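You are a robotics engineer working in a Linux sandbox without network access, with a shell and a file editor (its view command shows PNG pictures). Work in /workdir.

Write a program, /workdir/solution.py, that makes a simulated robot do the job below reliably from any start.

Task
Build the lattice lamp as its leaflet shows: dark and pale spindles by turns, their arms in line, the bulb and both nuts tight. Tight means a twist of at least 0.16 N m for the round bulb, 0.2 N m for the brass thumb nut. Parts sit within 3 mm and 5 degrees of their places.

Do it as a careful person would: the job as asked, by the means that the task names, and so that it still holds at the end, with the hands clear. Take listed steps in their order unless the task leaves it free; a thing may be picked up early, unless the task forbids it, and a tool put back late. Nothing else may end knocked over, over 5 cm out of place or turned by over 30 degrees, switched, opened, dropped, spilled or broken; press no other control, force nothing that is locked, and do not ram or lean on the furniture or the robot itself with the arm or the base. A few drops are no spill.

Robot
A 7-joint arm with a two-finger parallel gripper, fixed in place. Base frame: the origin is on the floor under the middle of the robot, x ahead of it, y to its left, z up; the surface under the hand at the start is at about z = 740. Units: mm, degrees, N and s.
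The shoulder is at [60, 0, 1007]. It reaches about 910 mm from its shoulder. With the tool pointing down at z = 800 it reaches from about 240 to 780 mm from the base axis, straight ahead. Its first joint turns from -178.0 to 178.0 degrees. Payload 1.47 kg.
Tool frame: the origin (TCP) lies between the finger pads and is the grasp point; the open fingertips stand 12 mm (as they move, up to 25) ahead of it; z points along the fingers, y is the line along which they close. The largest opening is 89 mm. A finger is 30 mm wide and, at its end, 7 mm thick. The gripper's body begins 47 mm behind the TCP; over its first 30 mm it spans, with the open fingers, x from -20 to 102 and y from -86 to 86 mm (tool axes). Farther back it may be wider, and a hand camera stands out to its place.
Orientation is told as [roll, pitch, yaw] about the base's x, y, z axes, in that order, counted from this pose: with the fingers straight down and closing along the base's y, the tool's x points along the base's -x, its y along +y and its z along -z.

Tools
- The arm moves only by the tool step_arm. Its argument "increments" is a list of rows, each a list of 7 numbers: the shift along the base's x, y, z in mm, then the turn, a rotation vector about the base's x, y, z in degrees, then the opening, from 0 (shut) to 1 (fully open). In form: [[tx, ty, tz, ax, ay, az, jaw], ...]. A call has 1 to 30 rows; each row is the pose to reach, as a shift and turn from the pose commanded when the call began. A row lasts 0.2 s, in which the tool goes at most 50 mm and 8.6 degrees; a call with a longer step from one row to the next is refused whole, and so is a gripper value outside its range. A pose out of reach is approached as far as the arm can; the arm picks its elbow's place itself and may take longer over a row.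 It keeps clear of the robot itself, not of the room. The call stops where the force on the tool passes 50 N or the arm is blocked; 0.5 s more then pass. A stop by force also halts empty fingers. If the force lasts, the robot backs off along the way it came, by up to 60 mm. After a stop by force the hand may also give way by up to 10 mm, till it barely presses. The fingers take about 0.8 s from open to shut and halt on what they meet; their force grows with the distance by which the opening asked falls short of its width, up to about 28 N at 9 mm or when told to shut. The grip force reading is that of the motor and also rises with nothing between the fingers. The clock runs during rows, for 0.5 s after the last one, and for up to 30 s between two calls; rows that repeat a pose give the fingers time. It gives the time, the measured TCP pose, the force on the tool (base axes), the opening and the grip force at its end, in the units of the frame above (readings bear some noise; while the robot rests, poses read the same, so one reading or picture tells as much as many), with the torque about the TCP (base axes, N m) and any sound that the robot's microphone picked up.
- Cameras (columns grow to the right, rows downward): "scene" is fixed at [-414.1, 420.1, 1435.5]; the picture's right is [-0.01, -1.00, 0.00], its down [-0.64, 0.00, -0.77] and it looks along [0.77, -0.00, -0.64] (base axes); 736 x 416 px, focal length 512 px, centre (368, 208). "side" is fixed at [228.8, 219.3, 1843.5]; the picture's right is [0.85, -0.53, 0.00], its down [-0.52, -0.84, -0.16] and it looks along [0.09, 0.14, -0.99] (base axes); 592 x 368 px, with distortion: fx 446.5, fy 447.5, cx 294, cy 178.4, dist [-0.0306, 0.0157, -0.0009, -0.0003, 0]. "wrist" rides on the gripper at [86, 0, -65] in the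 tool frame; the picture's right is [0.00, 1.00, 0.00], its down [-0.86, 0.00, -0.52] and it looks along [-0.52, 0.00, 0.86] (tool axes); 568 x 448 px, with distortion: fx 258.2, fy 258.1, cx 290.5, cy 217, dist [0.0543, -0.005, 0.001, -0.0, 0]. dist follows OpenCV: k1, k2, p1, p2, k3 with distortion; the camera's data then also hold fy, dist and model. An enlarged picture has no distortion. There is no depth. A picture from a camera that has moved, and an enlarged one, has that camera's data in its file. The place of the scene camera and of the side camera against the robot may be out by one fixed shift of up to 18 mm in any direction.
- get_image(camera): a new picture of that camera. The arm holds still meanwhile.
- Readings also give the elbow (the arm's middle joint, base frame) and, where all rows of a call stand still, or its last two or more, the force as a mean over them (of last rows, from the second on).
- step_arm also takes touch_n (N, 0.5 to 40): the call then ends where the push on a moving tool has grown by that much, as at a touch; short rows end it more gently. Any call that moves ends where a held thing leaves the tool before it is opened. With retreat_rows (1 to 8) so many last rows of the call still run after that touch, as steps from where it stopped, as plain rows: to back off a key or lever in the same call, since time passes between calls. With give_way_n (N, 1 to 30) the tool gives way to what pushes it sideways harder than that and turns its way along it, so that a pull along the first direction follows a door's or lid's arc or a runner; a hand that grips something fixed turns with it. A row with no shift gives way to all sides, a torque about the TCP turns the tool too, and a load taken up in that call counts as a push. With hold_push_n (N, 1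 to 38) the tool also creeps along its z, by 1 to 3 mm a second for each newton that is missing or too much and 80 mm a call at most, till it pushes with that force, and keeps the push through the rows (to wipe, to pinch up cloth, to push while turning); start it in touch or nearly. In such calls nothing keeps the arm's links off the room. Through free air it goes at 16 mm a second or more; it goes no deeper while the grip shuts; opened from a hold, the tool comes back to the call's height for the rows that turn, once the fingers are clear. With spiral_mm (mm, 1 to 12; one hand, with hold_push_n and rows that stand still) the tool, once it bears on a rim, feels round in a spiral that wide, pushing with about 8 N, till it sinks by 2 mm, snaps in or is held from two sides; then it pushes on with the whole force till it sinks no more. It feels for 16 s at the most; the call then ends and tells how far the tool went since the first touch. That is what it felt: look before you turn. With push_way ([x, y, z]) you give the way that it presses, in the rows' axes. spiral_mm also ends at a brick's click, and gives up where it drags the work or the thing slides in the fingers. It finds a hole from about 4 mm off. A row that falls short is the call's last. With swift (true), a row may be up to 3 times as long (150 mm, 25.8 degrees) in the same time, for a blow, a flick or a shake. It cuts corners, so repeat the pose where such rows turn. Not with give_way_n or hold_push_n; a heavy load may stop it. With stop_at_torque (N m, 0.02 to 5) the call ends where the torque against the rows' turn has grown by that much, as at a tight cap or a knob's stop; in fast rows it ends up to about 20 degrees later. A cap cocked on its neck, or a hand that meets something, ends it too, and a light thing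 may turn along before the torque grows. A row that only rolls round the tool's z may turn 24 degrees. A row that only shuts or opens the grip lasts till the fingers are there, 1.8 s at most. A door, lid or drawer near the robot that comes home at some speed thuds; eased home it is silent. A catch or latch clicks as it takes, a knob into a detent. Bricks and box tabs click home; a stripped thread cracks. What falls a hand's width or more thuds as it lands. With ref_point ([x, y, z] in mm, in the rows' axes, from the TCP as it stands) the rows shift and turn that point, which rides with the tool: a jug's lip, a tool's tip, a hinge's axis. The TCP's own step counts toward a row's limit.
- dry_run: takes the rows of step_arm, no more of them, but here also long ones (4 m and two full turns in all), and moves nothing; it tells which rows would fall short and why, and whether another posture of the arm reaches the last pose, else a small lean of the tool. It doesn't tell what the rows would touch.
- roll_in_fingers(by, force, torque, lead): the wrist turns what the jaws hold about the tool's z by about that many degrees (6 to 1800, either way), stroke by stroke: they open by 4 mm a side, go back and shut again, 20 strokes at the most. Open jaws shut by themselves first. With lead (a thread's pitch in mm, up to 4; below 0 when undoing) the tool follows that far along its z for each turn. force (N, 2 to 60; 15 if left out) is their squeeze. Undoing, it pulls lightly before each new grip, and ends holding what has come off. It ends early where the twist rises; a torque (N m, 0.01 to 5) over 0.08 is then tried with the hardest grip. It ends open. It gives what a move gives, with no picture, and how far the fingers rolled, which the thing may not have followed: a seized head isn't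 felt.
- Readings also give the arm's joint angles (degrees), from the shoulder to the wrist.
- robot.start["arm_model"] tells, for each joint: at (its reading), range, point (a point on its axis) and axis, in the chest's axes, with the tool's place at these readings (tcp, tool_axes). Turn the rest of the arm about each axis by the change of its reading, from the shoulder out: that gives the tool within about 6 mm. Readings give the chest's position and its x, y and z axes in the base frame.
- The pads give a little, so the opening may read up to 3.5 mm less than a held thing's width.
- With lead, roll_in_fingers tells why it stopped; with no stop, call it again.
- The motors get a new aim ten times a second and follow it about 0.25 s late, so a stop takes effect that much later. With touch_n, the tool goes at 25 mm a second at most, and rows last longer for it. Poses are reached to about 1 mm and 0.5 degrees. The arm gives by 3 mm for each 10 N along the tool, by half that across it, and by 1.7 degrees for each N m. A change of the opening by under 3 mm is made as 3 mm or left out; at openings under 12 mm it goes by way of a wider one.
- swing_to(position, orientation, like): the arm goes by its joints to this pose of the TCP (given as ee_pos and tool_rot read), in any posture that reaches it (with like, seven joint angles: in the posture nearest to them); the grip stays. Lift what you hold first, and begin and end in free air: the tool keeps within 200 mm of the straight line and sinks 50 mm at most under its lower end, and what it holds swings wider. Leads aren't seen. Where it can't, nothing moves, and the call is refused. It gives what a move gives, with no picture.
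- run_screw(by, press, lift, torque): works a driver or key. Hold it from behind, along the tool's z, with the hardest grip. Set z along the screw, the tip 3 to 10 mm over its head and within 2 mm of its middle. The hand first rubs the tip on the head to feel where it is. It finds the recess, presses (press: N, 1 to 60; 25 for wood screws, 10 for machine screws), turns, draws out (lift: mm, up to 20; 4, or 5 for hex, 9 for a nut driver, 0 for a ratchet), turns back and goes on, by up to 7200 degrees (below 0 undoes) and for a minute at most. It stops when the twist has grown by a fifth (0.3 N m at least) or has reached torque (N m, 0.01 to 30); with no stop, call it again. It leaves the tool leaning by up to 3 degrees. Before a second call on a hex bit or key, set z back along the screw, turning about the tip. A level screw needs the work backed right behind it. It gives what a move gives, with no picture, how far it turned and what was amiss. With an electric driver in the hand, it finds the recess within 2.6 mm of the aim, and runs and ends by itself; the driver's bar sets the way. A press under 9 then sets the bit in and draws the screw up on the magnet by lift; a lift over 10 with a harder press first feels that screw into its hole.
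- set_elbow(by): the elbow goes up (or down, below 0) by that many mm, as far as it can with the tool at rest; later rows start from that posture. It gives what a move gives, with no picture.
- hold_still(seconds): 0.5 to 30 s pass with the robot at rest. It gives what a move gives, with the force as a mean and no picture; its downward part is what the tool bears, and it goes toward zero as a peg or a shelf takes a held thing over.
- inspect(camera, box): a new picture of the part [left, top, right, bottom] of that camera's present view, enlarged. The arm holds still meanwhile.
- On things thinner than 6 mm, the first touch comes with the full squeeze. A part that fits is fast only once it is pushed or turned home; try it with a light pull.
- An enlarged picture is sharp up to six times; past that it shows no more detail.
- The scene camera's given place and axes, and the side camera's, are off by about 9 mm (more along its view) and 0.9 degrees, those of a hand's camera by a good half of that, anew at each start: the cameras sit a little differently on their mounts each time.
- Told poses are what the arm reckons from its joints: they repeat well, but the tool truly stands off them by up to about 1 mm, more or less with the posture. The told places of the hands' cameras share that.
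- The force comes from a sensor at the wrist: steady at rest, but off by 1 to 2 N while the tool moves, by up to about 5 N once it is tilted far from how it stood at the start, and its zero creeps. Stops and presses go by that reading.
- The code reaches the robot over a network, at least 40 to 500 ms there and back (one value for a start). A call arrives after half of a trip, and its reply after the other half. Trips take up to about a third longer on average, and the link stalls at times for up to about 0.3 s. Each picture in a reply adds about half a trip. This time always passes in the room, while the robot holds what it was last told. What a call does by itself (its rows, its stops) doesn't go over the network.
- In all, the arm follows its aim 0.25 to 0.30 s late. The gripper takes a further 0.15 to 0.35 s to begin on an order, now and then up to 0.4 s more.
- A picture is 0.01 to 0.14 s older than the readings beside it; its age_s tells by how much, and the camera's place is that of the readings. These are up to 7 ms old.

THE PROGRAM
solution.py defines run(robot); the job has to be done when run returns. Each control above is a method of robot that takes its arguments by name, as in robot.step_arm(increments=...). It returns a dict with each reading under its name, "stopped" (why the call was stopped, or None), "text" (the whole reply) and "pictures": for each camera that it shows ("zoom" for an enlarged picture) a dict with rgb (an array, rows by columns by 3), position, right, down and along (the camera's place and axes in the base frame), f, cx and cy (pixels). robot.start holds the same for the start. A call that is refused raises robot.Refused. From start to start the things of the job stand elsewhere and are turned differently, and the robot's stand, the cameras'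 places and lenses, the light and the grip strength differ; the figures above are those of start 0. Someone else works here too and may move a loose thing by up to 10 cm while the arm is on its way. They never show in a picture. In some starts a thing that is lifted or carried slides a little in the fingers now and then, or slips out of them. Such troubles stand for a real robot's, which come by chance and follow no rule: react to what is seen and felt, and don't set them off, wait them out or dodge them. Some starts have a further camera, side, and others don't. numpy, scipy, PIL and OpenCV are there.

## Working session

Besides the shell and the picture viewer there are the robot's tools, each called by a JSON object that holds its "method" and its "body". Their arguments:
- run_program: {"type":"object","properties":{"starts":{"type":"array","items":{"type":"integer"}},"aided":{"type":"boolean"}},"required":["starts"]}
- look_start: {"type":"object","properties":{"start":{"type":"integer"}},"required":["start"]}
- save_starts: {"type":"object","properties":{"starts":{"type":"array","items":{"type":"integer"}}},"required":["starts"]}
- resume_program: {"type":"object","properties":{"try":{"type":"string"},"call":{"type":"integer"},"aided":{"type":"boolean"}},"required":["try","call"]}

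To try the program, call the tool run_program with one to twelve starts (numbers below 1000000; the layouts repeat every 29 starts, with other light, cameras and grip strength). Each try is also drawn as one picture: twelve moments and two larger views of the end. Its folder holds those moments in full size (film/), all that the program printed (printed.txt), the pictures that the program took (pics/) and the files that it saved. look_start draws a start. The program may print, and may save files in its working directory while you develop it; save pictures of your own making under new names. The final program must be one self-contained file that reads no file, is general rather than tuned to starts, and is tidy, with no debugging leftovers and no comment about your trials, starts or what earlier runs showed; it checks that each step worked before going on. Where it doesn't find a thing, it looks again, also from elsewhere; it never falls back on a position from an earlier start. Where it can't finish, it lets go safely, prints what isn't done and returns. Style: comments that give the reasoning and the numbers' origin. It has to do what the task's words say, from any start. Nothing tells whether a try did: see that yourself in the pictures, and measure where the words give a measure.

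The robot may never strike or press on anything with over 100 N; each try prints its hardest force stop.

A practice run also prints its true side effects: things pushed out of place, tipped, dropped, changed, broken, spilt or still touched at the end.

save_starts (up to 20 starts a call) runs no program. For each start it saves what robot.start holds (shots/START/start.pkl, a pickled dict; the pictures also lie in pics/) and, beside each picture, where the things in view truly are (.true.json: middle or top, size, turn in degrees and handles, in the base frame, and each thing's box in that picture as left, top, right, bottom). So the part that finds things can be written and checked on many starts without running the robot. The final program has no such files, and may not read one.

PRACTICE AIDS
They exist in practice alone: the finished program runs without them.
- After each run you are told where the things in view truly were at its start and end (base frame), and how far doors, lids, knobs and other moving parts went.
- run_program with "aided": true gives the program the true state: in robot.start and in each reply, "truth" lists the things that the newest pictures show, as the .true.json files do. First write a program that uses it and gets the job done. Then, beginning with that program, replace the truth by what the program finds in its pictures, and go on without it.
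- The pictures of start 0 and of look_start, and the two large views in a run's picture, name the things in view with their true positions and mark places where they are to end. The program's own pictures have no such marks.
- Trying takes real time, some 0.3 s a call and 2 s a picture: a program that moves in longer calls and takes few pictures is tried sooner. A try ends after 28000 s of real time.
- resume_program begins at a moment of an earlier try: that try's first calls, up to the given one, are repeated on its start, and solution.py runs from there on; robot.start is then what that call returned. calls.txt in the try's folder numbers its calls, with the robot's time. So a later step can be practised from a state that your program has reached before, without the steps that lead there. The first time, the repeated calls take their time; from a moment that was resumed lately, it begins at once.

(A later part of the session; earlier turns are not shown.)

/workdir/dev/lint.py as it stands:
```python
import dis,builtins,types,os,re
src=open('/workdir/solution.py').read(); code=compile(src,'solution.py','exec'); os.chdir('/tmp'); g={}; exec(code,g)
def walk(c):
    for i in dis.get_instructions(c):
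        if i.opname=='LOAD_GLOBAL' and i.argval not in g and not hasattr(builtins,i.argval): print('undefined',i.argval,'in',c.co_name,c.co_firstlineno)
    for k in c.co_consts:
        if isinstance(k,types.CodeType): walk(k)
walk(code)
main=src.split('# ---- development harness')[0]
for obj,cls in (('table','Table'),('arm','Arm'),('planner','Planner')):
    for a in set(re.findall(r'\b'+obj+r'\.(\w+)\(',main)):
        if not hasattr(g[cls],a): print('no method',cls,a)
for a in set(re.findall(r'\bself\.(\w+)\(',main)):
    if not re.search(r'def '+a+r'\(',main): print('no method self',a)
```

```bash
cd /workdir && wc -l src/*.py && cat build.sh
```

```text
   236 src/10_shapes.py
   100 src/20_models.py
   324 src/30_vision.py
   443 src/40_search.py
   179 src/45_grips.py
   181 src/50_arm.py
   383 src/60_plan.py
   421 src/70_work.py
   441 src/80_build.py
  2708 total
# [ONLY="['panel']"] build.sh [dev script] [run checkpoint]
cd /workdir; if [ -z "$1" ]; then cat src/*.py > solution.py; else cat src/*.py dev/h.py dev/$1.py > solution.py; fi
if [ -n "$2" ]; then sed -i "s/^CK=None/CK=('$2',$3)/" solution.py; fi
if [ -n "$ONLY" ]; then sed -i "s/^ONLY=None/ONLY=$ONLY/" solution.py; fi
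python3 dev/lint.py
```

```bash
cd /workdir && cat src/70_work.py
```

```text
# ---------------------------------------------------------------------------
# Handling the parts.
# ---------------------------------------------------------------------------
LOOKOUT = TABLE + 340.      # clears the leaflet, the tallest thing
# Level offsets at which a hole is felt for; the chamfers catch a part from about 1 mm off.
TAPS = np.vstack([np.zeros((1, 3)), circle(1.4, 0., 1.5)[0][::2], circle(2.8, 0., 1.6)[0]])


def squared(seen, planned):
    """A part's pose in the closed hand: the pads centre it, and leave it its place and lean in their plane."""
    change = untwist(seen @ inverse(planned))
    return twist(change * [1, 0, 1, 0, 1, 0]) @ planned


def touched(stopped):
    return 'as much as was asked' in (stopped or '')


def twin(kind, pose, like):
    """Of the poses in which a part looks as in this one, the nearest to the other."""
    alike = pose @ symmetries(kind)
    return alike[(alike[:, :3, :3] * like[:3, :3]).sum(axis=(1, 2)).argmax()]


def play(thing):
    """How freely a look from the grip's side may move a part; it shows the panel edge on only."""
    if thing.kind == 'panel':
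        return doubt([.05, 2., .05, .5, .02, .5], thing.pose)
    return LEVEL if thing.upright or laid_flat(thing) is not None else FREE


class Worker:
    """Looks for things, takes them and puts them down."""

    def __init__(self, robot):
        self.robot = robot
        self.arm = Arm(robot)
        self.table = Table(self.arm.camera)
        self.planner = Planner(self.arm, self.table)
        self.held = self.grip = self.in_hand = self.width = None
        self.sweeps = 0
        scene = robot.start['pictures']['scene']        # the fixed camera is aimed at the work
        eye, along = np.array(scene['position']), np.array(scene['along'])
        self.middle = eye + along * (TABLE - eye[2]) / along[2]

    def rise(self):
        """Straight up, to above everything on the table."""
        arm = self.arm
        arm.follow(self.planner.within_reach(arm.line(arm.pose, shift(z=max(0., LOOKOUT - arm.pose[2, 3])) @ arm.pose)))
        arm.raise_elbow()
        self.track()

    def travel(self, target, loosely=False):
        arm = self.arm
        if abs(arm.joints[2]) > 85 or arm.joints[1] < -55:      # the shoulder has drifted far from its usual posture
            # At 420 mm from the first joint the upper arm stands upright, so it can turn on the spot.
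            self.go(arm.from_polar(arm.polar(arm.pose) * [1, 0, 0, 0, 0, 1] + [0, 420., LOOKOUT + 70., 0, 0, 0]))
            arm.untwist_shoulder()
        self.go(target)
        self.check('the pose is out of reach' if arm.steps(arm.pose, target, 5., 3.) > 1 and not loosely else None)

    def go(self, target):
        arm = self.arm
        arm.raise_elbow()
        self.track()
        for leg in self.planner.way(target, self.held):
            for narrow, rows in itertools.groupby(leg, key=lambda row: row[1]):
                poses = [row[0] for row in rows]
                if len(poses) > 1 or arm.steps(arm.pose, poses[0], 1., .5) > 1:
                    self.check(arm.follow(poses, touch_n=10.) if narrow else arm.follow(poses))
        arm.raise_elbow()

    def track(self):
        if self.held:
            self.held.pose = self.arm.pose @ self.in_hand

    def check(self, stopped):
        """Raise a hitch if a move was cut short or the part is out of the hand."""
        self.track()
        if self.held and (self.arm.opening < max(self.width - 5., 1.) or 'left' in (stopped or '')):
            self.table.things.remove(self.held)
            self.held = None
            raise Hitch('the part slipped out')
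        if stopped:
            raise Hitch(stopped)

    def sweep(self):
        """Pictures of the whole table from two arcs round the robot, each time from a little elsewhere."""
        arm, views = self.arm, []
        middle = bearing(self.middle - arm.shoulder) + (0, 6, -4)[self.sweeps % 3]
        self.sweeps += 1
        self.rise()
        arm.set_opening(FULL_OPENING)
        for azimuth, distance, heading in ([(14 * k - 9, 400., 90) for k in range(-4, 5)]
                                           + [(11 * k + 6, 590., -90) for k in range(5, -6, -1)]):
            lookout = hand_pose((distance, 0., LOOKOUT), heading, -15.)
            arm.follow(arm.arc(arm.pose, shift(*arm.shoulder[:2]) @ turn('z', middle + azimuth) @ lookout))
            views.append(arm.wide())
        return views

    def study(self, spot, reach, count, lamp_moved=False):
        """Enlarged pictures of a spot's surroundings from several sides."""
        table, views = self.table, []
        self.rise()
        self.arm.set_opening(FULL_OPENING)
        for pose in self.planner.vantages(spot, 330., count):
            self.travel(pose, loosely=True)
            views.append(self.arm.zoom([spot], reach))
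        if lamp_moved:
            table.follow_plinth(views)
        for view in views:
            align(view, table.landmarks(), table.things)
        return views

    def survey(self):
        """Find the plinth, learn from it how the camera sits, and find all else."""
        arm, table = self.arm, self.table
        while not table.plinth:
            if self.sweeps == 3:
                raise Hitch('the plinth is not to be seen')
            views = self.sweep()
            table.find_plinth(views, self.middle)
        table.things = [table.plinth]
        fingers = []
        for opening in (50., 20.):
            arm.set_opening(opening)
            fingers.append(arm.zoom(apply(arm.pose, finger_outline(50.).ends.reshape(-1, 3)), 8.))
        table.calibrate(views, fingers)
        table.recognise(views, table.plinth.centre, 720.)
        self.search(KIT)

    def search(self, kinds):
        """Look for what is missing: closely where the pictures gave a hint of it, then on the whole table,
        and last on and round the large things, as a part that has fallen against one is not told from it from afar."""
        table, here = self.table, self.arm.pose[:3, 3]
        for sweep in (False, True):
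            if sweep and any(map(table.missing, kinds)):
                views = self.sweep()
                table.follow_plinth(views)
                table.review(views, table.plinth.centre, 620.)
            for spot in table.hints(kinds):
                if any(map(table.missing, kinds)):
                    table.recognise(self.study(spot, 110., 4), spot, 130.)
        large = [thing for thing in table.others(table.plinth) if thing.shape.radius > 45 and not thing.place]
        for thing in [table.plinth] + sorted(large, key=lambda thing: np.linalg.norm(thing.centre - here)):
            if any(map(table.missing, PARTS)):
                spot = np.r_[thing.centre[:2], TABLE + 20.]
                table.recognise(self.study(spot, 170., 5), spot, 200.)

    def picture(self, thing, margin):
        return self.arm.zoom(apply(thing.pose, thing.shape.skin), margin)

    def confirm(self, thing, views):
        """Raise a hitch, and forget the thing, if the pictures do not show it."""
        if match(thing, views, self.table.others(thing))[0] < (THERE if len(views) > 2 else .45):
            self.table.things.remove(thing)
            self.table.refuted.append(thing)
            raise Hitch('the part is not where it was', thing.centre)

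    def look(self, thing):
        """Fit a loose thing from close by."""
        table, view = self.table, self.picture(thing, 12.)
        if thing.kind == 'panel':
            fit(thing, [view], table.others(thing), play(thing))
        else:
            table.settle(thing, [view], 5.)
        if 'spindle' in thing.kind and thing.upright:
            table.find_arms(thing, [view])
        self.confirm(thing, [view])
        return view

    def take(self, plan, view):
        """Come down on a part, look once more and lift it."""
        arm, thing, grip = self.arm, plan.thing, plan.grip
        tool = plan.source @ grip.tool
        self.planner.failures[thing, grip] += 1.5       # should it come to this part again, another grip is tried
        self.check(arm.glide(shift(z=50) @ tool))
        self.check(arm.glide(tool, 5., touch_n=6.))
        close = self.picture(thing, 8.)
        fit(thing, [view, close], self.table.others(thing), play(thing), (1.5, 1., .6, .4, .3))
        self.confirm(thing, [view, close])
        source = twin(thing.kind, thing.pose, plan.source)
        if thing.kind == 'panel' and abs(source[:3, 2] @ tool[:3, 1]) > .05:
            # The pads will turn it into their plane; the hand goes along, so that its foot does not drag the stand.
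            source = shift(*(source - plan.source)[:3, 3]) @ plan.source
            self.check(arm.glide(source @ grip.tool, 3.))
        arm.set_opening(0.)
        arm.rest()
        if not (6. if grip.rough else max(grip.width - 3.2, 1.)) < arm.opening < grip.width + 3.2:
            raise Hitch('the fingers did not close on the part')
        self.held, self.grip, self.width = thing, grip, arm.opening
        self.in_hand = squared(inverse(arm.pose) @ source, inverse(grip.tool))
        caught = arm.glide(shift(z=20) @ arm.aim, 5., touch_n=12.)
        if touched(caught):
            self.release(source)
        self.check(caught)
        self.check(arm.glide(shift(z=30) @ arm.aim, 15.))
        if self.table.over_plinth(source[:3, 3]):
            self.rise()

    def look_in_hand(self, view):
        """See whether the part has slid between the pads; the round bulb may also have rolled sideways."""
        thing, tool = self.held, self.arm.pose
        self.track()
        others, ball = self.table.others(thing), thing.kind == 'bulb'
        pivot, waist = tool @ shift(*apply(self.in_hand, self.grip.point)), shift(*self.grip.point)
        count = match(thing, [view], others)[1]
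        scores = {thing: evidence(thing, [view], others)}
        # The more a trial may change, the more it has to gain; seen end on, a turn only heaps up edges.
        for leans, rolls, spread, handicap in (([0], [0], .1, .12), (range(-12, 13, 2), range(-9, 10, 3), 3., .16)):
            trial = Thing(thing.kind, thing.pose)
            best_of(trial, [pivot @ turn('y', lean) @ inverse(pivot) @ thing.pose @ waist @ turn('x', roll) @ inverse(waist)
                            for lean in leans for roll in (rolls if ball else [0])],
                    grid(9., 1.)[:, [0, 2, 1]] @ tool[:3, :3].T, [view], others, .8)
            spreads = [2., 1., 2., spread, spread, spread] if ball else [2., .1, 2., .1, spread, .1]
            fit(trial, [view], others, doubt(spreads, tool), (1.2, .7, .5, .4, .3, .3))
            scores[trial] = evidence(trial, [view], others, count) - handicap * count
        self.in_hand = inverse(tool) @ max(scores, key=scores.get).pose
        self.track()
        if match(thing, [view], others)[0] < .4:
            raise Hitch('the part sits askew in the hand')

    def look_along_panel(self, view, standing=False):
        """Of the held panel the camera sees one narrow end; where that stops tells how it has turned in the
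        fingers or, if it stands on the table, how far along it they are."""
        panel = self.held
        self.track()
        others, pivot = self.table.others(panel), panel.pose @ shift(*self.grip.point)
        fit(panel, [view], others, doubt([.02, 1.5, .02, 1., .02, .02], panel.pose), (2., 1.2, .7, .5, .4, .3))
        heights = np.arange(-70., 70., .5)
        end = apply(panel.pose, np.outer(heights, UP) + [panel.shape.solids[0].half[0], 0, 0])
        yellow = sample(view.tone, view.project(end)[0])[:, 2]
        foot = end[20 + np.convolve(yellow, np.repeat([1., -1.], 20), 'valid').argmax()]
        moves = [shift(2.5 * step) if standing else turn('y', step) for step in np.arange(-10., 10., .1)]
        poses = [pivot @ move @ inverse(pivot) @ panel.pose for move in moves]
        corners = view.project(np.array([apply(pose, [panel.shape.solids[0].half[0], 0, 0]) for pose in poses]))[0]
        panel.pose = poses[np.linalg.norm(corners - view.project(foot)[0], axis=1).argmin()]
        self.in_hand = inverse(self.arm.pose) @ panel.pose

    def carry(self, plan, height):
        """Bring the held part this high over its goal and look at both; gives the goal as then seen."""
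        arm, thing, base, goal = self.arm, self.held, plan.base, plan.goal
        self.travel(shift(z=height) @ goal @ inverse(self.in_hand))
        foot = thing.shape.skin[thing.shape.skin[:, 2] < 1.]
        view = arm.zoom(np.vstack([apply(thing.pose, thing.shape.skin), apply(shift(z=-28.) @ thing.pose, foot)]), 14.)
        self.check(None)
        if thing.kind != 'panel':
            self.look_in_hand(view)
        elif self.grip.final:
            self.look_along_panel(view)
        if base:
            relative = inverse(base.pose) @ goal
            share, count = self.table.refit(base, [view], doubt([1., 1., .3, .05, .05, .2]))
            if share < .35 and count > 90:
                raise Hitch('the place is not where it was')
            goal = base.pose @ relative
        if not self.planner.has_room(thing, goal @ inverse(self.in_hand), self.grip.gap):
            raise Hitch('as the part now sits, the hand has no room')
        return goal

    def press(self, tool, mm, force):
        """Go to the pose until the part touches; tells how far above the pose that was."""
        stopped = self.arm.glide(tool, mm, touch_n=force)
        self.check(None if touched(stopped) else stopped)
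        return self.arm.pose[2, 3] - tool[2, 3]

    def enter(self, tool, entry):
        """Bring the part 4.5 mm into a hole that it meets so far above the tool's pose; gives that pose, corrected.

        The arm gives 3 mm for 10 N, so a part that misses bears on the rim with 15 N at most."""
        arm = self.arm
        self.press(shift(z=entry + 4.) @ tool, 5., 6.)
        force, torque = arm.force, arm.torque
        for tap in TAPS:
            if tap.any():
                self.check(arm.follow([shift(z=entry + 3.) @ aimed, shift(*tap[:2], entry + 3.) @ tool]))
            aimed = shift(*tap) @ tool
            for _ in range(4):
                above = self.press(shift(z=entry - 4.5) @ aimed, 1.5, 14.)
                push = arm.force - force
                end_caught = self.held.shape.radius > 100 and abs((arm.torque - torque) @ tool[:3, 1]) > .25
                if above < 1.4 and push[2] < 3.5 and not end_caught:
                    return aimed
                if np.linalg.norm(push[:2]) < 1.:
                    break
                aimed = shift(*.8 * unit(push[:2])) @ aimed       # the chamfer pushes toward the hole's middle
        raise Hitch('the part does not go in')

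    def lower(self, goal, entries):
        """Bring the held part down to the goal, through each hole that it meets on the way."""
        arm, tool = self.arm, goal @ inverse(self.in_hand)
        self.check(arm.glide(shift(z=arm.pose[2, 3] - tool[2, 3]) @ tool, 10.))
        for entry in entries:
            tool = self.enter(tool, entry)
        if arm.pose[2, 3] - tool[2, 3] > 7:
            self.press(shift(z=4.) @ tool, 5., 8.)
        force = arm.force
        for depth in (2., 4.5, 7.):
            if self.press(shift(z=-depth) @ tool, 1.5, 9.) > depth + 3.5:
                raise Hitch('the part does not go home')
            if arm.force[2] - force[2] > 1.5 or arm.pose[2, 3] > tool[2, 3] + 1. - depth:
                break
        return arm.force - force

    def release(self, pose):
        """Let go of the part, which then has this pose, and back off."""
        arm = self.arm
        arm.set_opening(self.grip.gap)
        if self.held:
            self.held.pose, self.held = pose, None
        arm.glide(shift(z=15) @ arm.aim, 5.)
        arm.glide(shift(z=35) @ arm.aim, 15.)

    def deliver(self, plan, height, put):
        """Carry the part over its goal and put it in; after a miss it is looked at anew, as it may have slid."""
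        goal = self.carry(plan, height)
        hover = self.arm.pose[2, 3]
        try:
            put(goal)
        except Hitch:
            if not self.held:
                raise
            self.check(self.arm.glide(shift(z=hover - self.arm.pose[2, 3]) @ self.arm.pose, 5.))
            goal = self.carry(plan._replace(goal=goal), height)
            put(goal)
        return goal

    def stand(self, plan):
        """Stand the held part at a station."""
        entries = [TABLE + plan.base.shape.skin[:, 2].max() - plan.goal[2, 3]] if plan.base else []
        self.release(self.deliver(plan, sum(entries) + 20., lambda goal: self.lower(goal, entries)))
        if plan.thing.kind == 'nut' and plan.thing.lean > 20:
            self.table.things.remove(plan.thing)
            raise Hitch('the nut was tipped up and is looked for anew')

    def stand_panel(self, grip, stance=np.eye(4)):
        """Stand the panel on the table, with the fingers open so little that they keep it upright; gives its pose."""
        hold = inverse(self.in_hand)
        pose = self.planner.footing(self.held, stance, (hold, grip.tool))
        self.travel(shift(z=25.) @ pose @ hold)
        if self.grip.rough:     # how it sits in the fingers is not known well
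            self.press(shift(z=-20.) @ pose @ hold, 2., 4.)
        else:
            self.lower(pose, ())
        self.arm.set_opening(7.)
        return pose

    def lift_panel(self, pose, grip):
        """Move the fingers along the standing panel to this grip, and lift it."""
        arm = self.arm
        self.check(arm.glide(pose @ grip.tool, 10.))
        arm.rest()
        arm.set_opening(0.)
        arm.rest()
        self.grip, self.in_hand = grip, squared(inverse(arm.pose) @ pose, inverse(grip.tool))
        self.check(arm.glide(shift(z=30) @ arm.aim, 8.))

    def change_grip(self, grip):
        """Bring the panel to a grip on its top edge; the hand is first set upright where it is."""
        arm, pose = self.arm, self.stand_panel(grip)
        if self.grip.rough:     # it may be held by a short edge
            self.check(arm.glide(pose @ shift(z=grip.point[2] - self.grip.point[2]) @ self.grip.tool, 8.))
        self.check(arm.glide(pose @ shift(self.grip.point[0] - grip.point[0], 0, -5.) @ grip.tool, 12.))
        if self.grip.rough:
            self.check(arm.glide(pose @ shift(z=-5.) @ grip.tool, 10.))
            view = self.picture(Thing('panel', pose), 25.)
            self.in_hand = inverse(arm.pose) @ pose
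            self.look_along_panel(view, standing=True)
            pose = pose @ shift((inverse(pose) @ self.held.pose)[0, 3])
        self.lift_panel(pose, grip)

    def lever_up(self, panel, lever):
        """Pinch a fallen panel by an edge, stand it on the opposite one and take it deep."""
        arm, grip = self.arm, lever.grip
        self.planner.failures[panel, grip] += 1.5
        arm.set_opening(grip.gap)
        self.travel(shift(z=45.) @ lever.tools[0])
        for tool in lever.tools[:2]:
            self.check(arm.glide(tool, 5., touch_n=5.))
        arm.set_opening(0.)
        self.check(arm.follow(lever.tools[2:], touch_n=25.))
        self.held, self.grip, self.width, self.in_hand = panel, grip, grip.width, lever.in_hand
        self.check(arm.glide(shift(z=50.) @ arm.aim, 8., touch_n=12.))
        self.lift_panel(self.stand_panel(grip, grip.stance), grip)

    def lay_down(self):
        """Lay the held part on the open table by feel; it may topple or roll, so it is looked for anew."""
        thing, tool = self.held, self.planner.lay_out(self.held, self.in_hand, self.grip.gap)
        self.travel(shift(z=45.) @ tool, loosely=True)
        self.press(shift(z=-15.) @ tool, 3., 4.)
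        self.release(thing.pose)
        self.table.things.remove(thing)

    def rake(self, plan):
        """Draw a part under the fingertips to where it can be taken; they follow it down if it rolls or slides off something."""
        arm, (opening, push) = self.arm, (SPREAD, 7.) if plan.thing.kind == 'panel' else (0., 3.)
        self.rise()
        arm.set_opening(opening)
        self.travel(shift(z=25.) @ plan.source)
        self.press(shift(z=-6.) @ plan.source, 2., 3.)
        end = plan.goal @ inverse(plan.source) @ arm.aim
        stride = max(4., arm.steps(arm.aim, end, 28., 9.))      # for all rows to fit into one call
        self.check(arm.glide(end, stride, hold_push_n=push, push_way=[0, 0, -1]))
        self.check(arm.glide(shift(z=40.) @ arm.aim, 8.))
        self.table.things.remove(plan.thing)
        raise Hitch('the part was drawn to where it can be taken and is looked for anew')

    def set_down(self):
        """Be rid of the held part: at a station, or failing that by laying it down."""
        try:
            self.rise()
            plan = self.planner.aside(self.held, self.grip)
            if plan and np.isfinite(plan.cost) and not self.grip.rough:
                self.stand(plan)
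        except Hitch as hitch:
            print(f'setting a part aside: {hitch}')
        if self.held:
            self.rise()
            self.lay_down()
```

```bash
cd /workdir && cat src/60_plan.py
```

```text
# ---------------------------------------------------------------------------
# Choosing grips and ways.
# ---------------------------------------------------------------------------
class Hitch(Exception):
    """A step did not go as expected, at the hand or else at the given spot."""

    def __init__(self, text, spot=None):
        super().__init__(text)
        self.spot = spot


REGRASP = 4.    # the cost of standing a part up and taking it anew
CEILING = TABLE + 440.      # from here the held panel clears the finished lamp
SPREAD = 46.        # the opening with which the fingertips steer a sliding panel
Plan = collections.namedtuple('Plan', 'cost thing grip source goal base final')
Way = collections.namedtuple('Way', 'cost legs')
Lever = collections.namedtuple('Lever', 'cost grip tools in_hand')


def on_table(place):
    return shift(*place[:2], TABLE) @ turn('z', place[2])


class Planner:
    """Rates tool poses by the arm's reach and the hand's room."""

    def __init__(self, arm, table):
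        self.arm, self.table = arm, table
        self.failures = collections.Counter()       # added costs of the grips that went wrong on a thing

    def costs(self, relief, tools, gap, rise):
        """For tool poses that are come to from so far above."""
        cost = np.maximum(self.arm.strain(tools), self.arm.strain(shift(z=rise) @ tools))
        fingers, body = hand_points(round(gap) - 2)
        wrist, forearm = self.arm.posture(tools)[:2]
        ball = np.vstack([circle(70., -20., 25.)[0], circle(45., -60., 25.)[0]])
        at_wrist = np.tile(np.eye(4), (len(tools), 1, 1))
        at_wrist[:, :3, 3] = wrist
        for poses, points, weight in ((tools, fingers, .5), (tools, body, 1.5), (at_wrist, ball, 1.5)):
            open_ = np.isfinite(cost)
            cost[open_] += weight * relief.crowding(poses[open_], points)
        return cost

    def turning(self, tools):
        """Of poses that are much alike, the one with the least turn from the hand's present pose wins."""
        return .06 * (3 - (tools[..., :3, :3] * self.arm.pose[:3, :3]).sum(axis=(-1, -2)))

    def rate(self, relief, kind, pose, options, rise, skews=(0.,)):
        """For each grip its least cost on a part at this pose, and the part's pose as the grip would have it.

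        That is one of its symmetric poses, or one that is a little skew: the pads square a loose part."""
        pivots = [shift(*grip.point) if kind == 'panel' else grip.tool @ shift(z=fingertip(grip.width)) for grip in options]
        holds = np.array([[pivot @ turn('x', skew) @ inverse(pivot) @ grip.tool for skew in skews]
                          for grip, pivot in zip(options, pivots)])
        tools = ((pose @ symmetries(kind))[:, None] @ holds[:, None]).reshape(len(options), -1, 4, 4)
        cost = self.costs(relief, tools.reshape(-1, 4, 4), max(grip.gap for grip in options), rise)
        cost = cost.reshape(len(options), -1) + np.where(tools[..., 2, 2] < -.2, 0., np.inf)
        cost += .5 * (np.degrees(np.arccos(np.clip(-tools[..., 2, 2], -1, 1))) / 50.) ** 2
        cost += self.turning(tools) + np.resize(np.abs(skews) / 2., cost.shape[1])
        return cost.min(axis=1), np.array([T[k] @ inverse(grip.tool) for T, k, grip in zip(tools, cost.argmin(axis=1), options)])

    def easiest(self, tools, gap, ends=None):
        """The index of the best one among these poses of the empty hand, if any has room.

        At their ends, where given, only the hand's body needs room: the fingers may reach in under a rail."""
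        relief, tools = Relief(self.table.things), np.array(tools)
        cost = self.costs(relief, tools, gap, 0.) + self.turning(tools)
        if ends:
            cost += relief.crowding(ends, hand_points(0)[1]) + self.arm.strain(np.array(ends))
        return cost.argmin() if np.isfinite(cost.min()) else None

    def has_room(self, thing, tool, gap):
        relief = Relief(self.table.others(thing))
        return all(relief.room([tool], points)[0] > 0 for points in hand_points(round(gap) - 4))

    def detour(self, thing, spot):
        """The arm works best at 470 mm from its first joint."""
        return abs(np.linalg.norm((spot - self.arm.shoulder)[:2]) - 470) + .3 * np.linalg.norm(spot - thing.centre)

    def open_spots(self, thing, relief, radius):
        """Points of the table that are bare for so far round and away from its edge."""
        spots = grid(700., 35.) + [*self.arm.shoulder[:2], TABLE]
        spots = spots[self.table.on_top(spots) > thing.shape.radius + 40]
        disc = np.vstack([circle(r, 9., 12.)[0] for r in spaced(0., radius, 12.)])
        return list(spots[relief.room([shift(*p) for p in spots], disc) >= 15])

    def stations(self, thing, relief, bare=False):
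        """Places where a part can be stood up and taken anew, each with a cost, its base and a list of poses."""
        table, holes = self.table, []
        if 'spindle' in thing.kind:
            holes = [(rack, apply(rack.pose, [x, 0, 20 - TENON])) for rack in table.all('rack') for x in RACK_HOLES]
        elif thing.kind == 'bulb':
            holes = [(holder, apply(holder.pose, [0, 0, HOLDER_FLOOR])) for holder in table.all('holder')]
        elif thing.kind == 'panel' and not bare:
            return [(0., stand, [stand.pose @ shift(z=STAND_FLOOR)]) for stand in table.all('stand')]
        holes = [(base, p) for base, p in holes if not bare
                 and all(other.shape.distance(apply(inverse(other.pose), p + 18 * UP)) > 12 for other in table.others(thing, base))]
        spots = [(None, p) for p in self.open_spots(thing, relief, min(thing.shape.solids[0].half[0], 25.) + 25)]

        def fitting(base, p):
            if thing.kind == 'bulb' and not base:
                return [shift(*p) @ attitude for attitude in resting('bulb')[1][::2]]
            if thing.kind == 'nut' and thing.lean > 45:
                # The fingers can't turn a lying nut upright on the table; within 50 degrees of that it falls onto its foot.
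                lean = 36. if thing.lean < 110 else 85.
                return [shift(*p + 13. * np.sin(np.radians(lean)) * UP) @ turn('z', yaw) @ turn('y', lean)
                        for yaw in range(0, 360, 30)]
            turns = range(0, 180, 15) if len(symmetries(thing.kind)) < 24 else (0,)
            poses = np.array([shift(*p) @ turn('z', yaw) for yaw in turns])
            if thing.shape.radius > 100:
                poses = poses[relief.room(shift(z=9.) @ poses, thing.shape.skin) >= 15]
            return list(poses)

        # On the bare table a spindle stands on a tenon 7 mm across and the bulb only lies, so holes go first.
        found = []
        for extra, places in ((0., holes), (4. * thing.kind.endswith(('spindle', 'bulb')), spots)):
            stations = ((extra, base, fitting(base, p)) for base, p in sorted(places, key=lambda place: self.detour(thing, place[1])))
            found += itertools.islice((station for station in stations if station[2]), 3)
        return found

    def plan(self, thing, goal, base, rise, begun=None):
        """The best way to get the thing to the goal: at once, or else first to a station.

        A grip that is begun is kept against what one step of margin can cost."""
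        relief = Relief(self.table.others(thing))
        options = grips(thing.kind)
        own = np.array([grip.cost + self.failures[thing, grip] - 2.5 * (grip is begun) for grip in options])
        # A panel far out is only reached by a hand that leans across it.  That tips its stand, so it is held inexactly.
        skews = np.arange(-30., 31., 5.) if thing.kind == 'panel' else (0., 5., -5.)
        take, sources = self.rate(relief, thing.kind, thing.pose, options, 50., skews)
        tipped = (thing.kind == 'panel') & (sources[:, 2, 2] < np.cos(np.radians(5.)))
        put, goals = np.full(len(options), np.inf), np.zeros_like(sources)
        final = np.flatnonzero([grip.final for grip in options])
        put[final], goals[final] = self.rate(relief, thing.kind, goal, [options[k] for k in final], rise)
        direct = np.where(tipped, np.inf, own + take + put)
        k = direct.argmin()
        best = Plan(direct[k], thing, options[k], sources[k], goals[k], base, True)
        first, second = (np.argsort(own + cost)[:count] for cost, count in ((take, 10), (put, 4)))
        least = REGRASP + (own + take).min() + (own + put).min()
        for extra, station, poses in self.stations(thing, relief, thing.kind == 'panel') if least < best.cost else ():
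            for pose in poses if least + extra < best.cost else ():
                via, places = self.rate(relief, thing.kind, pose, [options[k] for k in np.r_[first, second]], 50.)
                down, on = (own + take)[first] + via[:len(first)], (own + put)[second] + via[len(first):]
                onward = (own + put).min() if thing.kind == 'nut' and thing.lean > 45 else on.min()
                cost, k = REGRASP + extra + down.min() + onward, first[down.argmin()]
                if cost < best.cost:
                    best = Plan(cost, thing, options[k], sources[k], places[down.argmin()], station, False)
        return best

    def rescue(self, thing, relief, begun=None):
        """The best way to lift a fallen part out of a corner and lay it in the open."""
        best = Plan(np.inf, thing, *[None] * 4, False)
        for options in rough_grips(thing.kind):
            cost, sources = self.rate(relief, thing.kind, thing.pose, options, 50.)
            cost += [grip.cost + self.failures[thing, grip] - 2.5 * (grip is begun) for grip in options]
            k = cost.argmin()
            best = best._replace(cost=cost[k], grip=options[k], source=sources[k]) if cost[k] < best.cost else best
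        return best

    def stroke(self, thing):
        """A plan with no grip: the poses of the shut fingertips between which they draw a fallen part out of a corner."""
        best = Plan(np.inf, thing, *[None] * 4, False)
        if thing.upright and thing.pose[2, 3] > TABLE + 3.:     # it stands in something
            return best
        others, skin, fingers = self.table.others(thing), apply(thing.pose, thing.shape.skin), hand_points(0)[0]
        leans = [turn('z', side) @ turn('y', lean) @ hand_pose((0, 0, 0), heading)
                 for side in range(0, 360, 30) for lean in (10, 25, 40, 55) for heading in range(0, 360, 45)]
        leans = np.array([shift(*-min(apply(T, fingers[fingers[:, 2] > fingertip(0.) - 1.]), key=lambda p: p[2])) @ T for T in leans])
        tops = [max(skin[np.linalg.norm((skin - mark)[:, :2], axis=1) < 4.], key=lambda p: p[2])
                for mark in apply(thing.pose, np.outer([1., .5, 1.5], thing.shape.centre))]
        relief, tools = Relief(others), np.vstack([shift(*top) @ leans for top in tops])
        start = self.costs(relief, tools, 2., 30.) + 2 * (1 + tools[:, 2, 2]) + (np.arange(len(tools)) >= len(leans))
        tools, start = tools[start.argsort()[:100]], np.sort(start)[:100]
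        for way in np.vstack([circle(30., 0., 12.)[0], circle(50., 0., 20.)[0]]):
            path = skin + np.linspace(0, 1, 5)[1:, None, None] * way
            blocked = sum((other.shape.distance(apply(inverse(other.pose), path.reshape(-1, 3))) < -1.).mean() for other in others
                          if np.linalg.norm(other.centre - thing.centre) < other.shape.radius + thing.shape.radius + 50.)
            cost = start + 40. * blocked + sum(self.costs(relief, shift(*share * way) @ tools, 2., 30.) for share in (.5, 1.)) / 2
            there = Thing(thing.kind, shift(*way) @ thing.pose)
            if cost.min() < best.cost and self.table.on_top(there.centre[None]) > 40.:
                cost += min(self.rescue(there, relief).cost, 10.)
                if cost.min() < best.cost:
                    best = best._replace(cost=cost.min(), source=tools[cost.argmin()], goal=shift(*way) @ tools[cost.argmin()])
        return best

    @staticmethod
    def levers(pose, grip):
        """Ways to pinch an edge of a fallen panel and raise it until the pads lie flat on its faces.

        The hand meets the panel at the wedge angle; the wider that is, the more likely the pads squeeze it out."""
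        lying = pose @ grip.hinge @ turn('x', -90. * np.sign(pose[2, 1]))       # z is the normal of its upper face
        heading = 90. * np.sign((inverse(lying) @ pose @ grip.tool)[1, 0])

        def at(lift, wedge, depth, back=0.):
            """The edge lies so deep on the lower pad, and the upper pad's tip on the panel's face."""
            width = (depth * np.sin(np.radians(wedge)) + 3.) / np.cos(np.radians(wedge))
            return (lying @ turn('y', -lift) @ shift(grip.reach + back, 0., -1.5) @ turn('y', 90. - wedge)
                    @ shift(-width / 2, 0., fingertip(width) - depth) @ hand_pose((0, 0, 0), heading))

        for wedge, depth in itertools.product((3., 12., 21., 30., 38.), (18., 13., 9.)):
            tools = [at(0., wedge, depth, depth + 8.)] + [at(lift, wedge - lift, depth) for lift in np.linspace(0., wedge, 5)]
            if depth * np.tan(np.radians(wedge)) < 11.:
                yield Lever(grip.cost + (wedge / 16.) ** 2 + 20. / depth, grip, tools, inverse(at(0., 0., depth)) @ pose)

    def lever(self, panel, pose):
        """The best way to take up the fallen panel from this pose, if an edge is propped up or overhangs the table."""
        relief, middle = Relief(self.table.others(panel), self.table.beyond), shift(*panel.shape.centre)
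        levers = [lever for flip in [np.eye(4)] + [turn(axis, 180.) for axis in 'xyz'] for grip in EDGE_GRIPS
                  for lever in self.levers(pose @ middle @ flip @ inverse(middle), grip)]
        tools, worst = np.array([lever.tools for lever in levers]), np.zeros(len(levers))
        for step in tools.transpose(1, 0, 2, 3):
            open_ = np.isfinite(worst)
            if open_.any():
                worst[open_] = np.maximum(worst[open_], self.costs(relief, step[open_], EDGE_GRIPS[0].gap, 20.))
        cost = worst + [lever.cost + self.failures[panel, lever.grip] for lever in levers]
        return levers[cost.argmin()]._replace(cost=cost.min()) if np.isfinite(cost.min()) else None

    def overhangs(self, panel, relief):
        """Places, as x, y and yaw, at which the flat panel juts 38 mm over the table's edge, each with the cost of taking it."""
        table, lying = self.table, turn('x', 90.) @ shift(*-panel.shape.centre)
        for corner, end, opposite in zip(*(np.roll(table.outline, k, axis=0) for k in (0, 1, -1))):
            for along, (half, yaw) in itertools.product(np.linspace(.1, .9, 25), ((75., 0.), (90., 90.))):
                edge = corner + along * (end - corner) - 38. * unit(opposite - corner)
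                place = np.r_[edge + half * unit(opposite - corner), bearing(end - corner) + yaw]
                pose = on_table(place) @ shift(z=1.5) @ lying
                if table.beyond(edge) and relief.room([shift(z=6.) @ pose], panel.shape.skin)[0] > 4:
                    lever = self.lever(panel, pose)
                    if lever:
                        yield place, lever.cost

    def slide(self, panel):
        """A plan with no grip: the poses of the open fingertips between which they draw a fallen panel
        part way over the table's edge, or else to a place from where the way there is free."""
        relief, nothing = Relief(self.table.others(panel)), Plan(np.inf, panel, *[None] * 4, False)
        if panel.lean < 60.:
            return nothing
        start, face = np.r_[panel.centre[:2], bearing(panel.pose[:3, 0])], grid(90., 7.5)
        face = face[np.abs(face[:, 1]) < 76.]

        def way(a, b, mm):
            change = np.r_[(b - a)[:2], wrap(2 * (b - a)[2]) / 2]
            return np.array([on_table(a + t * change) for t in np.linspace(0, 1, int(np.abs(change * [1, 1, 2]).max() / mm) + 2)])

        def length(a, b):
            """In steps of 15 mm; endless if the panel would run into something, or further onto its prop."""
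            overlaps = relief.overlaps(way(a, b, 15.), face)
            return np.inf if overlaps[-1] or (np.diff(overlaps) > 0).any() else len(overlaps)

        goals = list(self.overhangs(panel, relief))
        legs = [(length(start, goal) + 4. * cost, goal) for goal, cost in goals]
        for spot, yaw in itertools.product(self.open_spots(panel, relief, 70.)[::2], range(0, 180, 45)):
            via = np.r_[spot[:2], yaw]
            if np.linalg.norm((via - start)[:2]) < 300. and np.isfinite(first := length(start, via)):
                legs.append((first + 15. + min((length(via, goal) + 4. * cost for goal, cost in goals), default=np.inf), via))
        hands = np.array([hand_pose((0, 0, panel.centre[2] - TABLE + 1.5), heading, tilt) @ shift(16. * np.sign(tilt), 0, -fingertip(SPREAD))
                          for heading in range(0, 360, 30) for tilt in (0, 20, -20, 35, -35)])
        for cost, end in sorted(legs, key=lambda leg: leg[0])[:20]:
            poses = way(start, end, 50.)
            worst = np.max([self.costs(relief, shift(z=9.) @ pose @ hands, SPREAD, 30.) for pose in poses], axis=0) + 3. * hands[:, 2, 2]
            if np.isfinite(cost + worst.min()):
                return Plan(cost, panel, None, poses[0] @ hands[worst.argmin()], poses[-1] @ hands[worst.argmin()], None, False)
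        return nothing

    def lay_out(self, thing, in_hand, gap):
        """A tool pose for laying the held part on the open table, where it has room to roll; the hand may lean less than now."""
        relief, tool = Relief(self.table.others(thing)), thing.pose @ inverse(in_hand)
        righting = np.r_[0, 0, 0, unit(np.cross(tool[:3, 2], -UP)) * np.radians(angle_between(tool[:3, 2], -UP))]
        lowest = np.vstack([apply(in_hand, thing.shape.skin), hand_points(round(gap))[0] + [0, 0, 2.5]])     # the tips stay clear
        tools, shares = [], np.repeat([0., .3, .6, 1.], 12)
        for share, yaw in zip(shares, itertools.cycle(range(0, 360, 30))):
            T = turn('z', yaw) @ twist(share * righting) @ shift(*-thing.centre) @ tool
            tools.append(shift(z=-apply(T, lowest)[:, 2].min()) @ T)
        for radius in thing.shape.radius + np.array([55., 35., 15.]):
            for spot in sorted(self.open_spots(thing, relief, radius), key=lambda spot: self.detour(thing, spot))[:12]:
                there = shift(*spot) @ tools
                cost = self.costs(relief, shift(z=8.) @ there, gap, 50.) + self.turning(there) + shares
                if cost.min() < 6.:
                    return there[cost.argmin()]
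        raise Hitch('there is no room to lay the part down')

    def aside(self, thing, grip):
        """The best way to stand the held part down."""
        relief, plans = Relief(self.table.others(thing)), []
        for extra, station, poses in self.stations(thing, relief):
            for pose in poses:
                cost, goal = self.rate(relief, thing.kind, pose, [grip], 50.)
                plans.append(Plan(extra + cost[0], thing, grip, None, goal[0], station, False))
        return min(plans, key=lambda plan: plan.cost, default=None)

    def footing(self, panel, stance, tools):
        """A pose on the bare table in which the panel can be held with each of these tool poses."""
        relief = Relief(self.table.others(panel))
        poses = np.array([pose @ flip @ stance for _, _, station in self.stations(panel, relief, True)
                          for pose in station for flip in symmetries('panel')])
        cost = sum(self.costs(relief, poses @ tool, 12., 50.) for tool in tools)
        return poses[(cost + self.turning(poses @ tools[0])).argmin()]

    def vantages(self, spot, distance, count):
        """Tool poses from which the camera looks down at a spot on a slant, from sides far apart."""
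        sides = np.arange(0., 360., 15.)
        eyes = [shift(*spot) @ turn('z', side) @ turn('y', slant) @ shift(z=distance) @ turn('x', 180.) @ turn('z', roll)
                for side in sides for slant in (45., 35.) for roll in range(0, 360, 30)]
        tools = np.array(eyes) @ inverse(self.arm.camera.mount)
        cost = self.costs(Relief(self.table.things), tools, FULL_OPENING, 0.) + 2 * (1 + tools[:, 2, 2])
        cost += np.maximum(self.arm.shoulder[0] - 100. - tools[:, 0, 3], 0.) / 20.      # behind itself the robot may block the arm
        cost, tools = cost.reshape(len(sides), -1), tools.reshape(len(sides), -1, 4, 4)
        chosen, least = [], cost.min(axis=1)
        while len(chosen) < count and np.isfinite(least.min()):
            chosen.append(least.argmin())
            apart = np.abs(wrap(sides - sides[chosen[-1]]))
            least = least + np.where(apart < 20, np.inf, 60. / np.maximum(apart, 1.))
        outward = bearing(spot - self.arm.shoulder)
        return [tools[k, cost[k].argmin()] for k in sorted(chosen, key=lambda k: (sides[k] - outward) % 360)]

    def within_reach(self, poses):
        """The poses, drawn toward the first joint where they are too far out."""
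        poses = np.array(poses)
        for _ in range(80):
            far = self.arm.posture(poses)[2] > SPAN
            poses[far, :2, 3] -= 3. * unit(poses[far, :2, 3] - self.arm.shoulder[:2])
        return list(poses)

    def way(self, target, held=None):
        """Legs from here to the target; each lists its poses, and whether the way to them is narrow."""
        arm, relief = self.arm, Relief(self.table.others(held))
        points = np.vstack(hand_points(round(arm.opening)))
        if held:
            points = np.vstack([points, thinned(apply(inverse(arm.pose) @ held.pose, held.shape.skin), 4.)])

        def at(height, pose):
            return pose if height is None else shift(z=height - pose[2, 3]) @ pose

        def rated(start, *legs):
            legs = [self.within_reach(leg) for leg in legs[:-1]] + [self.within_reach(legs[-1])[:-1] + legs[-1][-1:]]
            poses = [start] + sum(legs, [])
            rows = [np.minimum(relief.crowding(arm.line(p, q, 11.), points), 6.) for p, q in zip(poses, poses[1:])]
            narrow = (row.max() > 1. for row in rows)
            return Way(sum((row + 2. * row ** 3).sum() for row in rows), [list(zip(leg, narrow)) for leg in legs])

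        def overhead(end):
            """Up, round the first joint and down; a longer way clears any small part that may have been moved into it."""
            far = np.linalg.norm((end - arm.pose)[:2, 3]) > 60.
            floor = far * (TABLE + 100. - min((points @ T[2, :3]).min() for T in (arm.pose, end)))
            ways, level = [], max(arm.pose[2, 3], end[2, 3], floor)
            direct = [None] * bool(min(arm.pose[2, 3], end[2, 3]) > floor)
            for height in direct + list(np.arange(level, max(level + 1, CEILING), 20.)):
                a, b = at(height, arm.pose), at(height, end)
                cost, legs = rated(arm.pose, arm.line(arm.pose, a), arm.arc(a, b), arm.line(b, end))
                ways.append(Way(cost + .1 * len(ways), legs))
                if cost < .1:
                    break
            return min(ways, key=lambda way: way.cost)

        def low():
            """The lower and slower a part is carried, the less far it bounces and rolls should it slip."""
            poses = np.array([arm.pose] + arm.arc(arm.pose, target, 20.))
            heights = TABLE + 100. - (points @ poses[:, 2, :3].T).min(axis=0)
            heights[[0, -1]] = np.maximum(heights, poses[:, 2, 3])[[0, -1]]
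            for _ in range(20):
                heights += 15. * (relief.room(list(map(at, heights, poses)), points) < relief.MARGINS[-1])
            apart = np.abs(np.subtract.outer(*[np.arange(len(poses))] * 2))
            poses = list(map(at, (heights - 30. * np.maximum(apart - 1, 0)).max(axis=1), poses))
            return rated(arm.pose, arm.line(arm.pose, poses[0]), poses[1:], arm.line(poses[-1], target))

        best = overhead(target)
        if held and held.kind != 'panel' and np.linalg.norm((target - arm.pose)[:2, 3]) > 60.:
            way = low()
            best = way if way.cost < best.cost + 2. else best
        if best.cost < 12. or arm.posture(at(CEILING, target))[2] < SPAN:
            return best.legs
        # The arm can't reach high enough to come straight down, and is least exact when stretched out.
        # So a level stretch from one side is tried.
        best = best._replace(cost=best.cost + 5.)
        gates = [at(height, target @ turn('z', angle) @ shift(230.) @ turn('z', -angle))
                 for height in np.arange(target[2, 3], CEILING, 30.) for angle in range(0, 360, 30)]
        endings = [(rated(gate, arm.line(gate, at(gate[2, 3], target)), arm.line(at(gate[2, 3], target), target)), gate)
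                   for gate in gates if arm.posture(gate)[2] < SPAN]
        for ending, gate in sorted(endings, key=lambda pair: pair[0].cost)[:3]:
            approach = overhead(gate)
            best = min(best, Way(approach.cost + ending.cost, approach.legs + ending.legs), key=lambda way: way.cost)
        return best.legs
```

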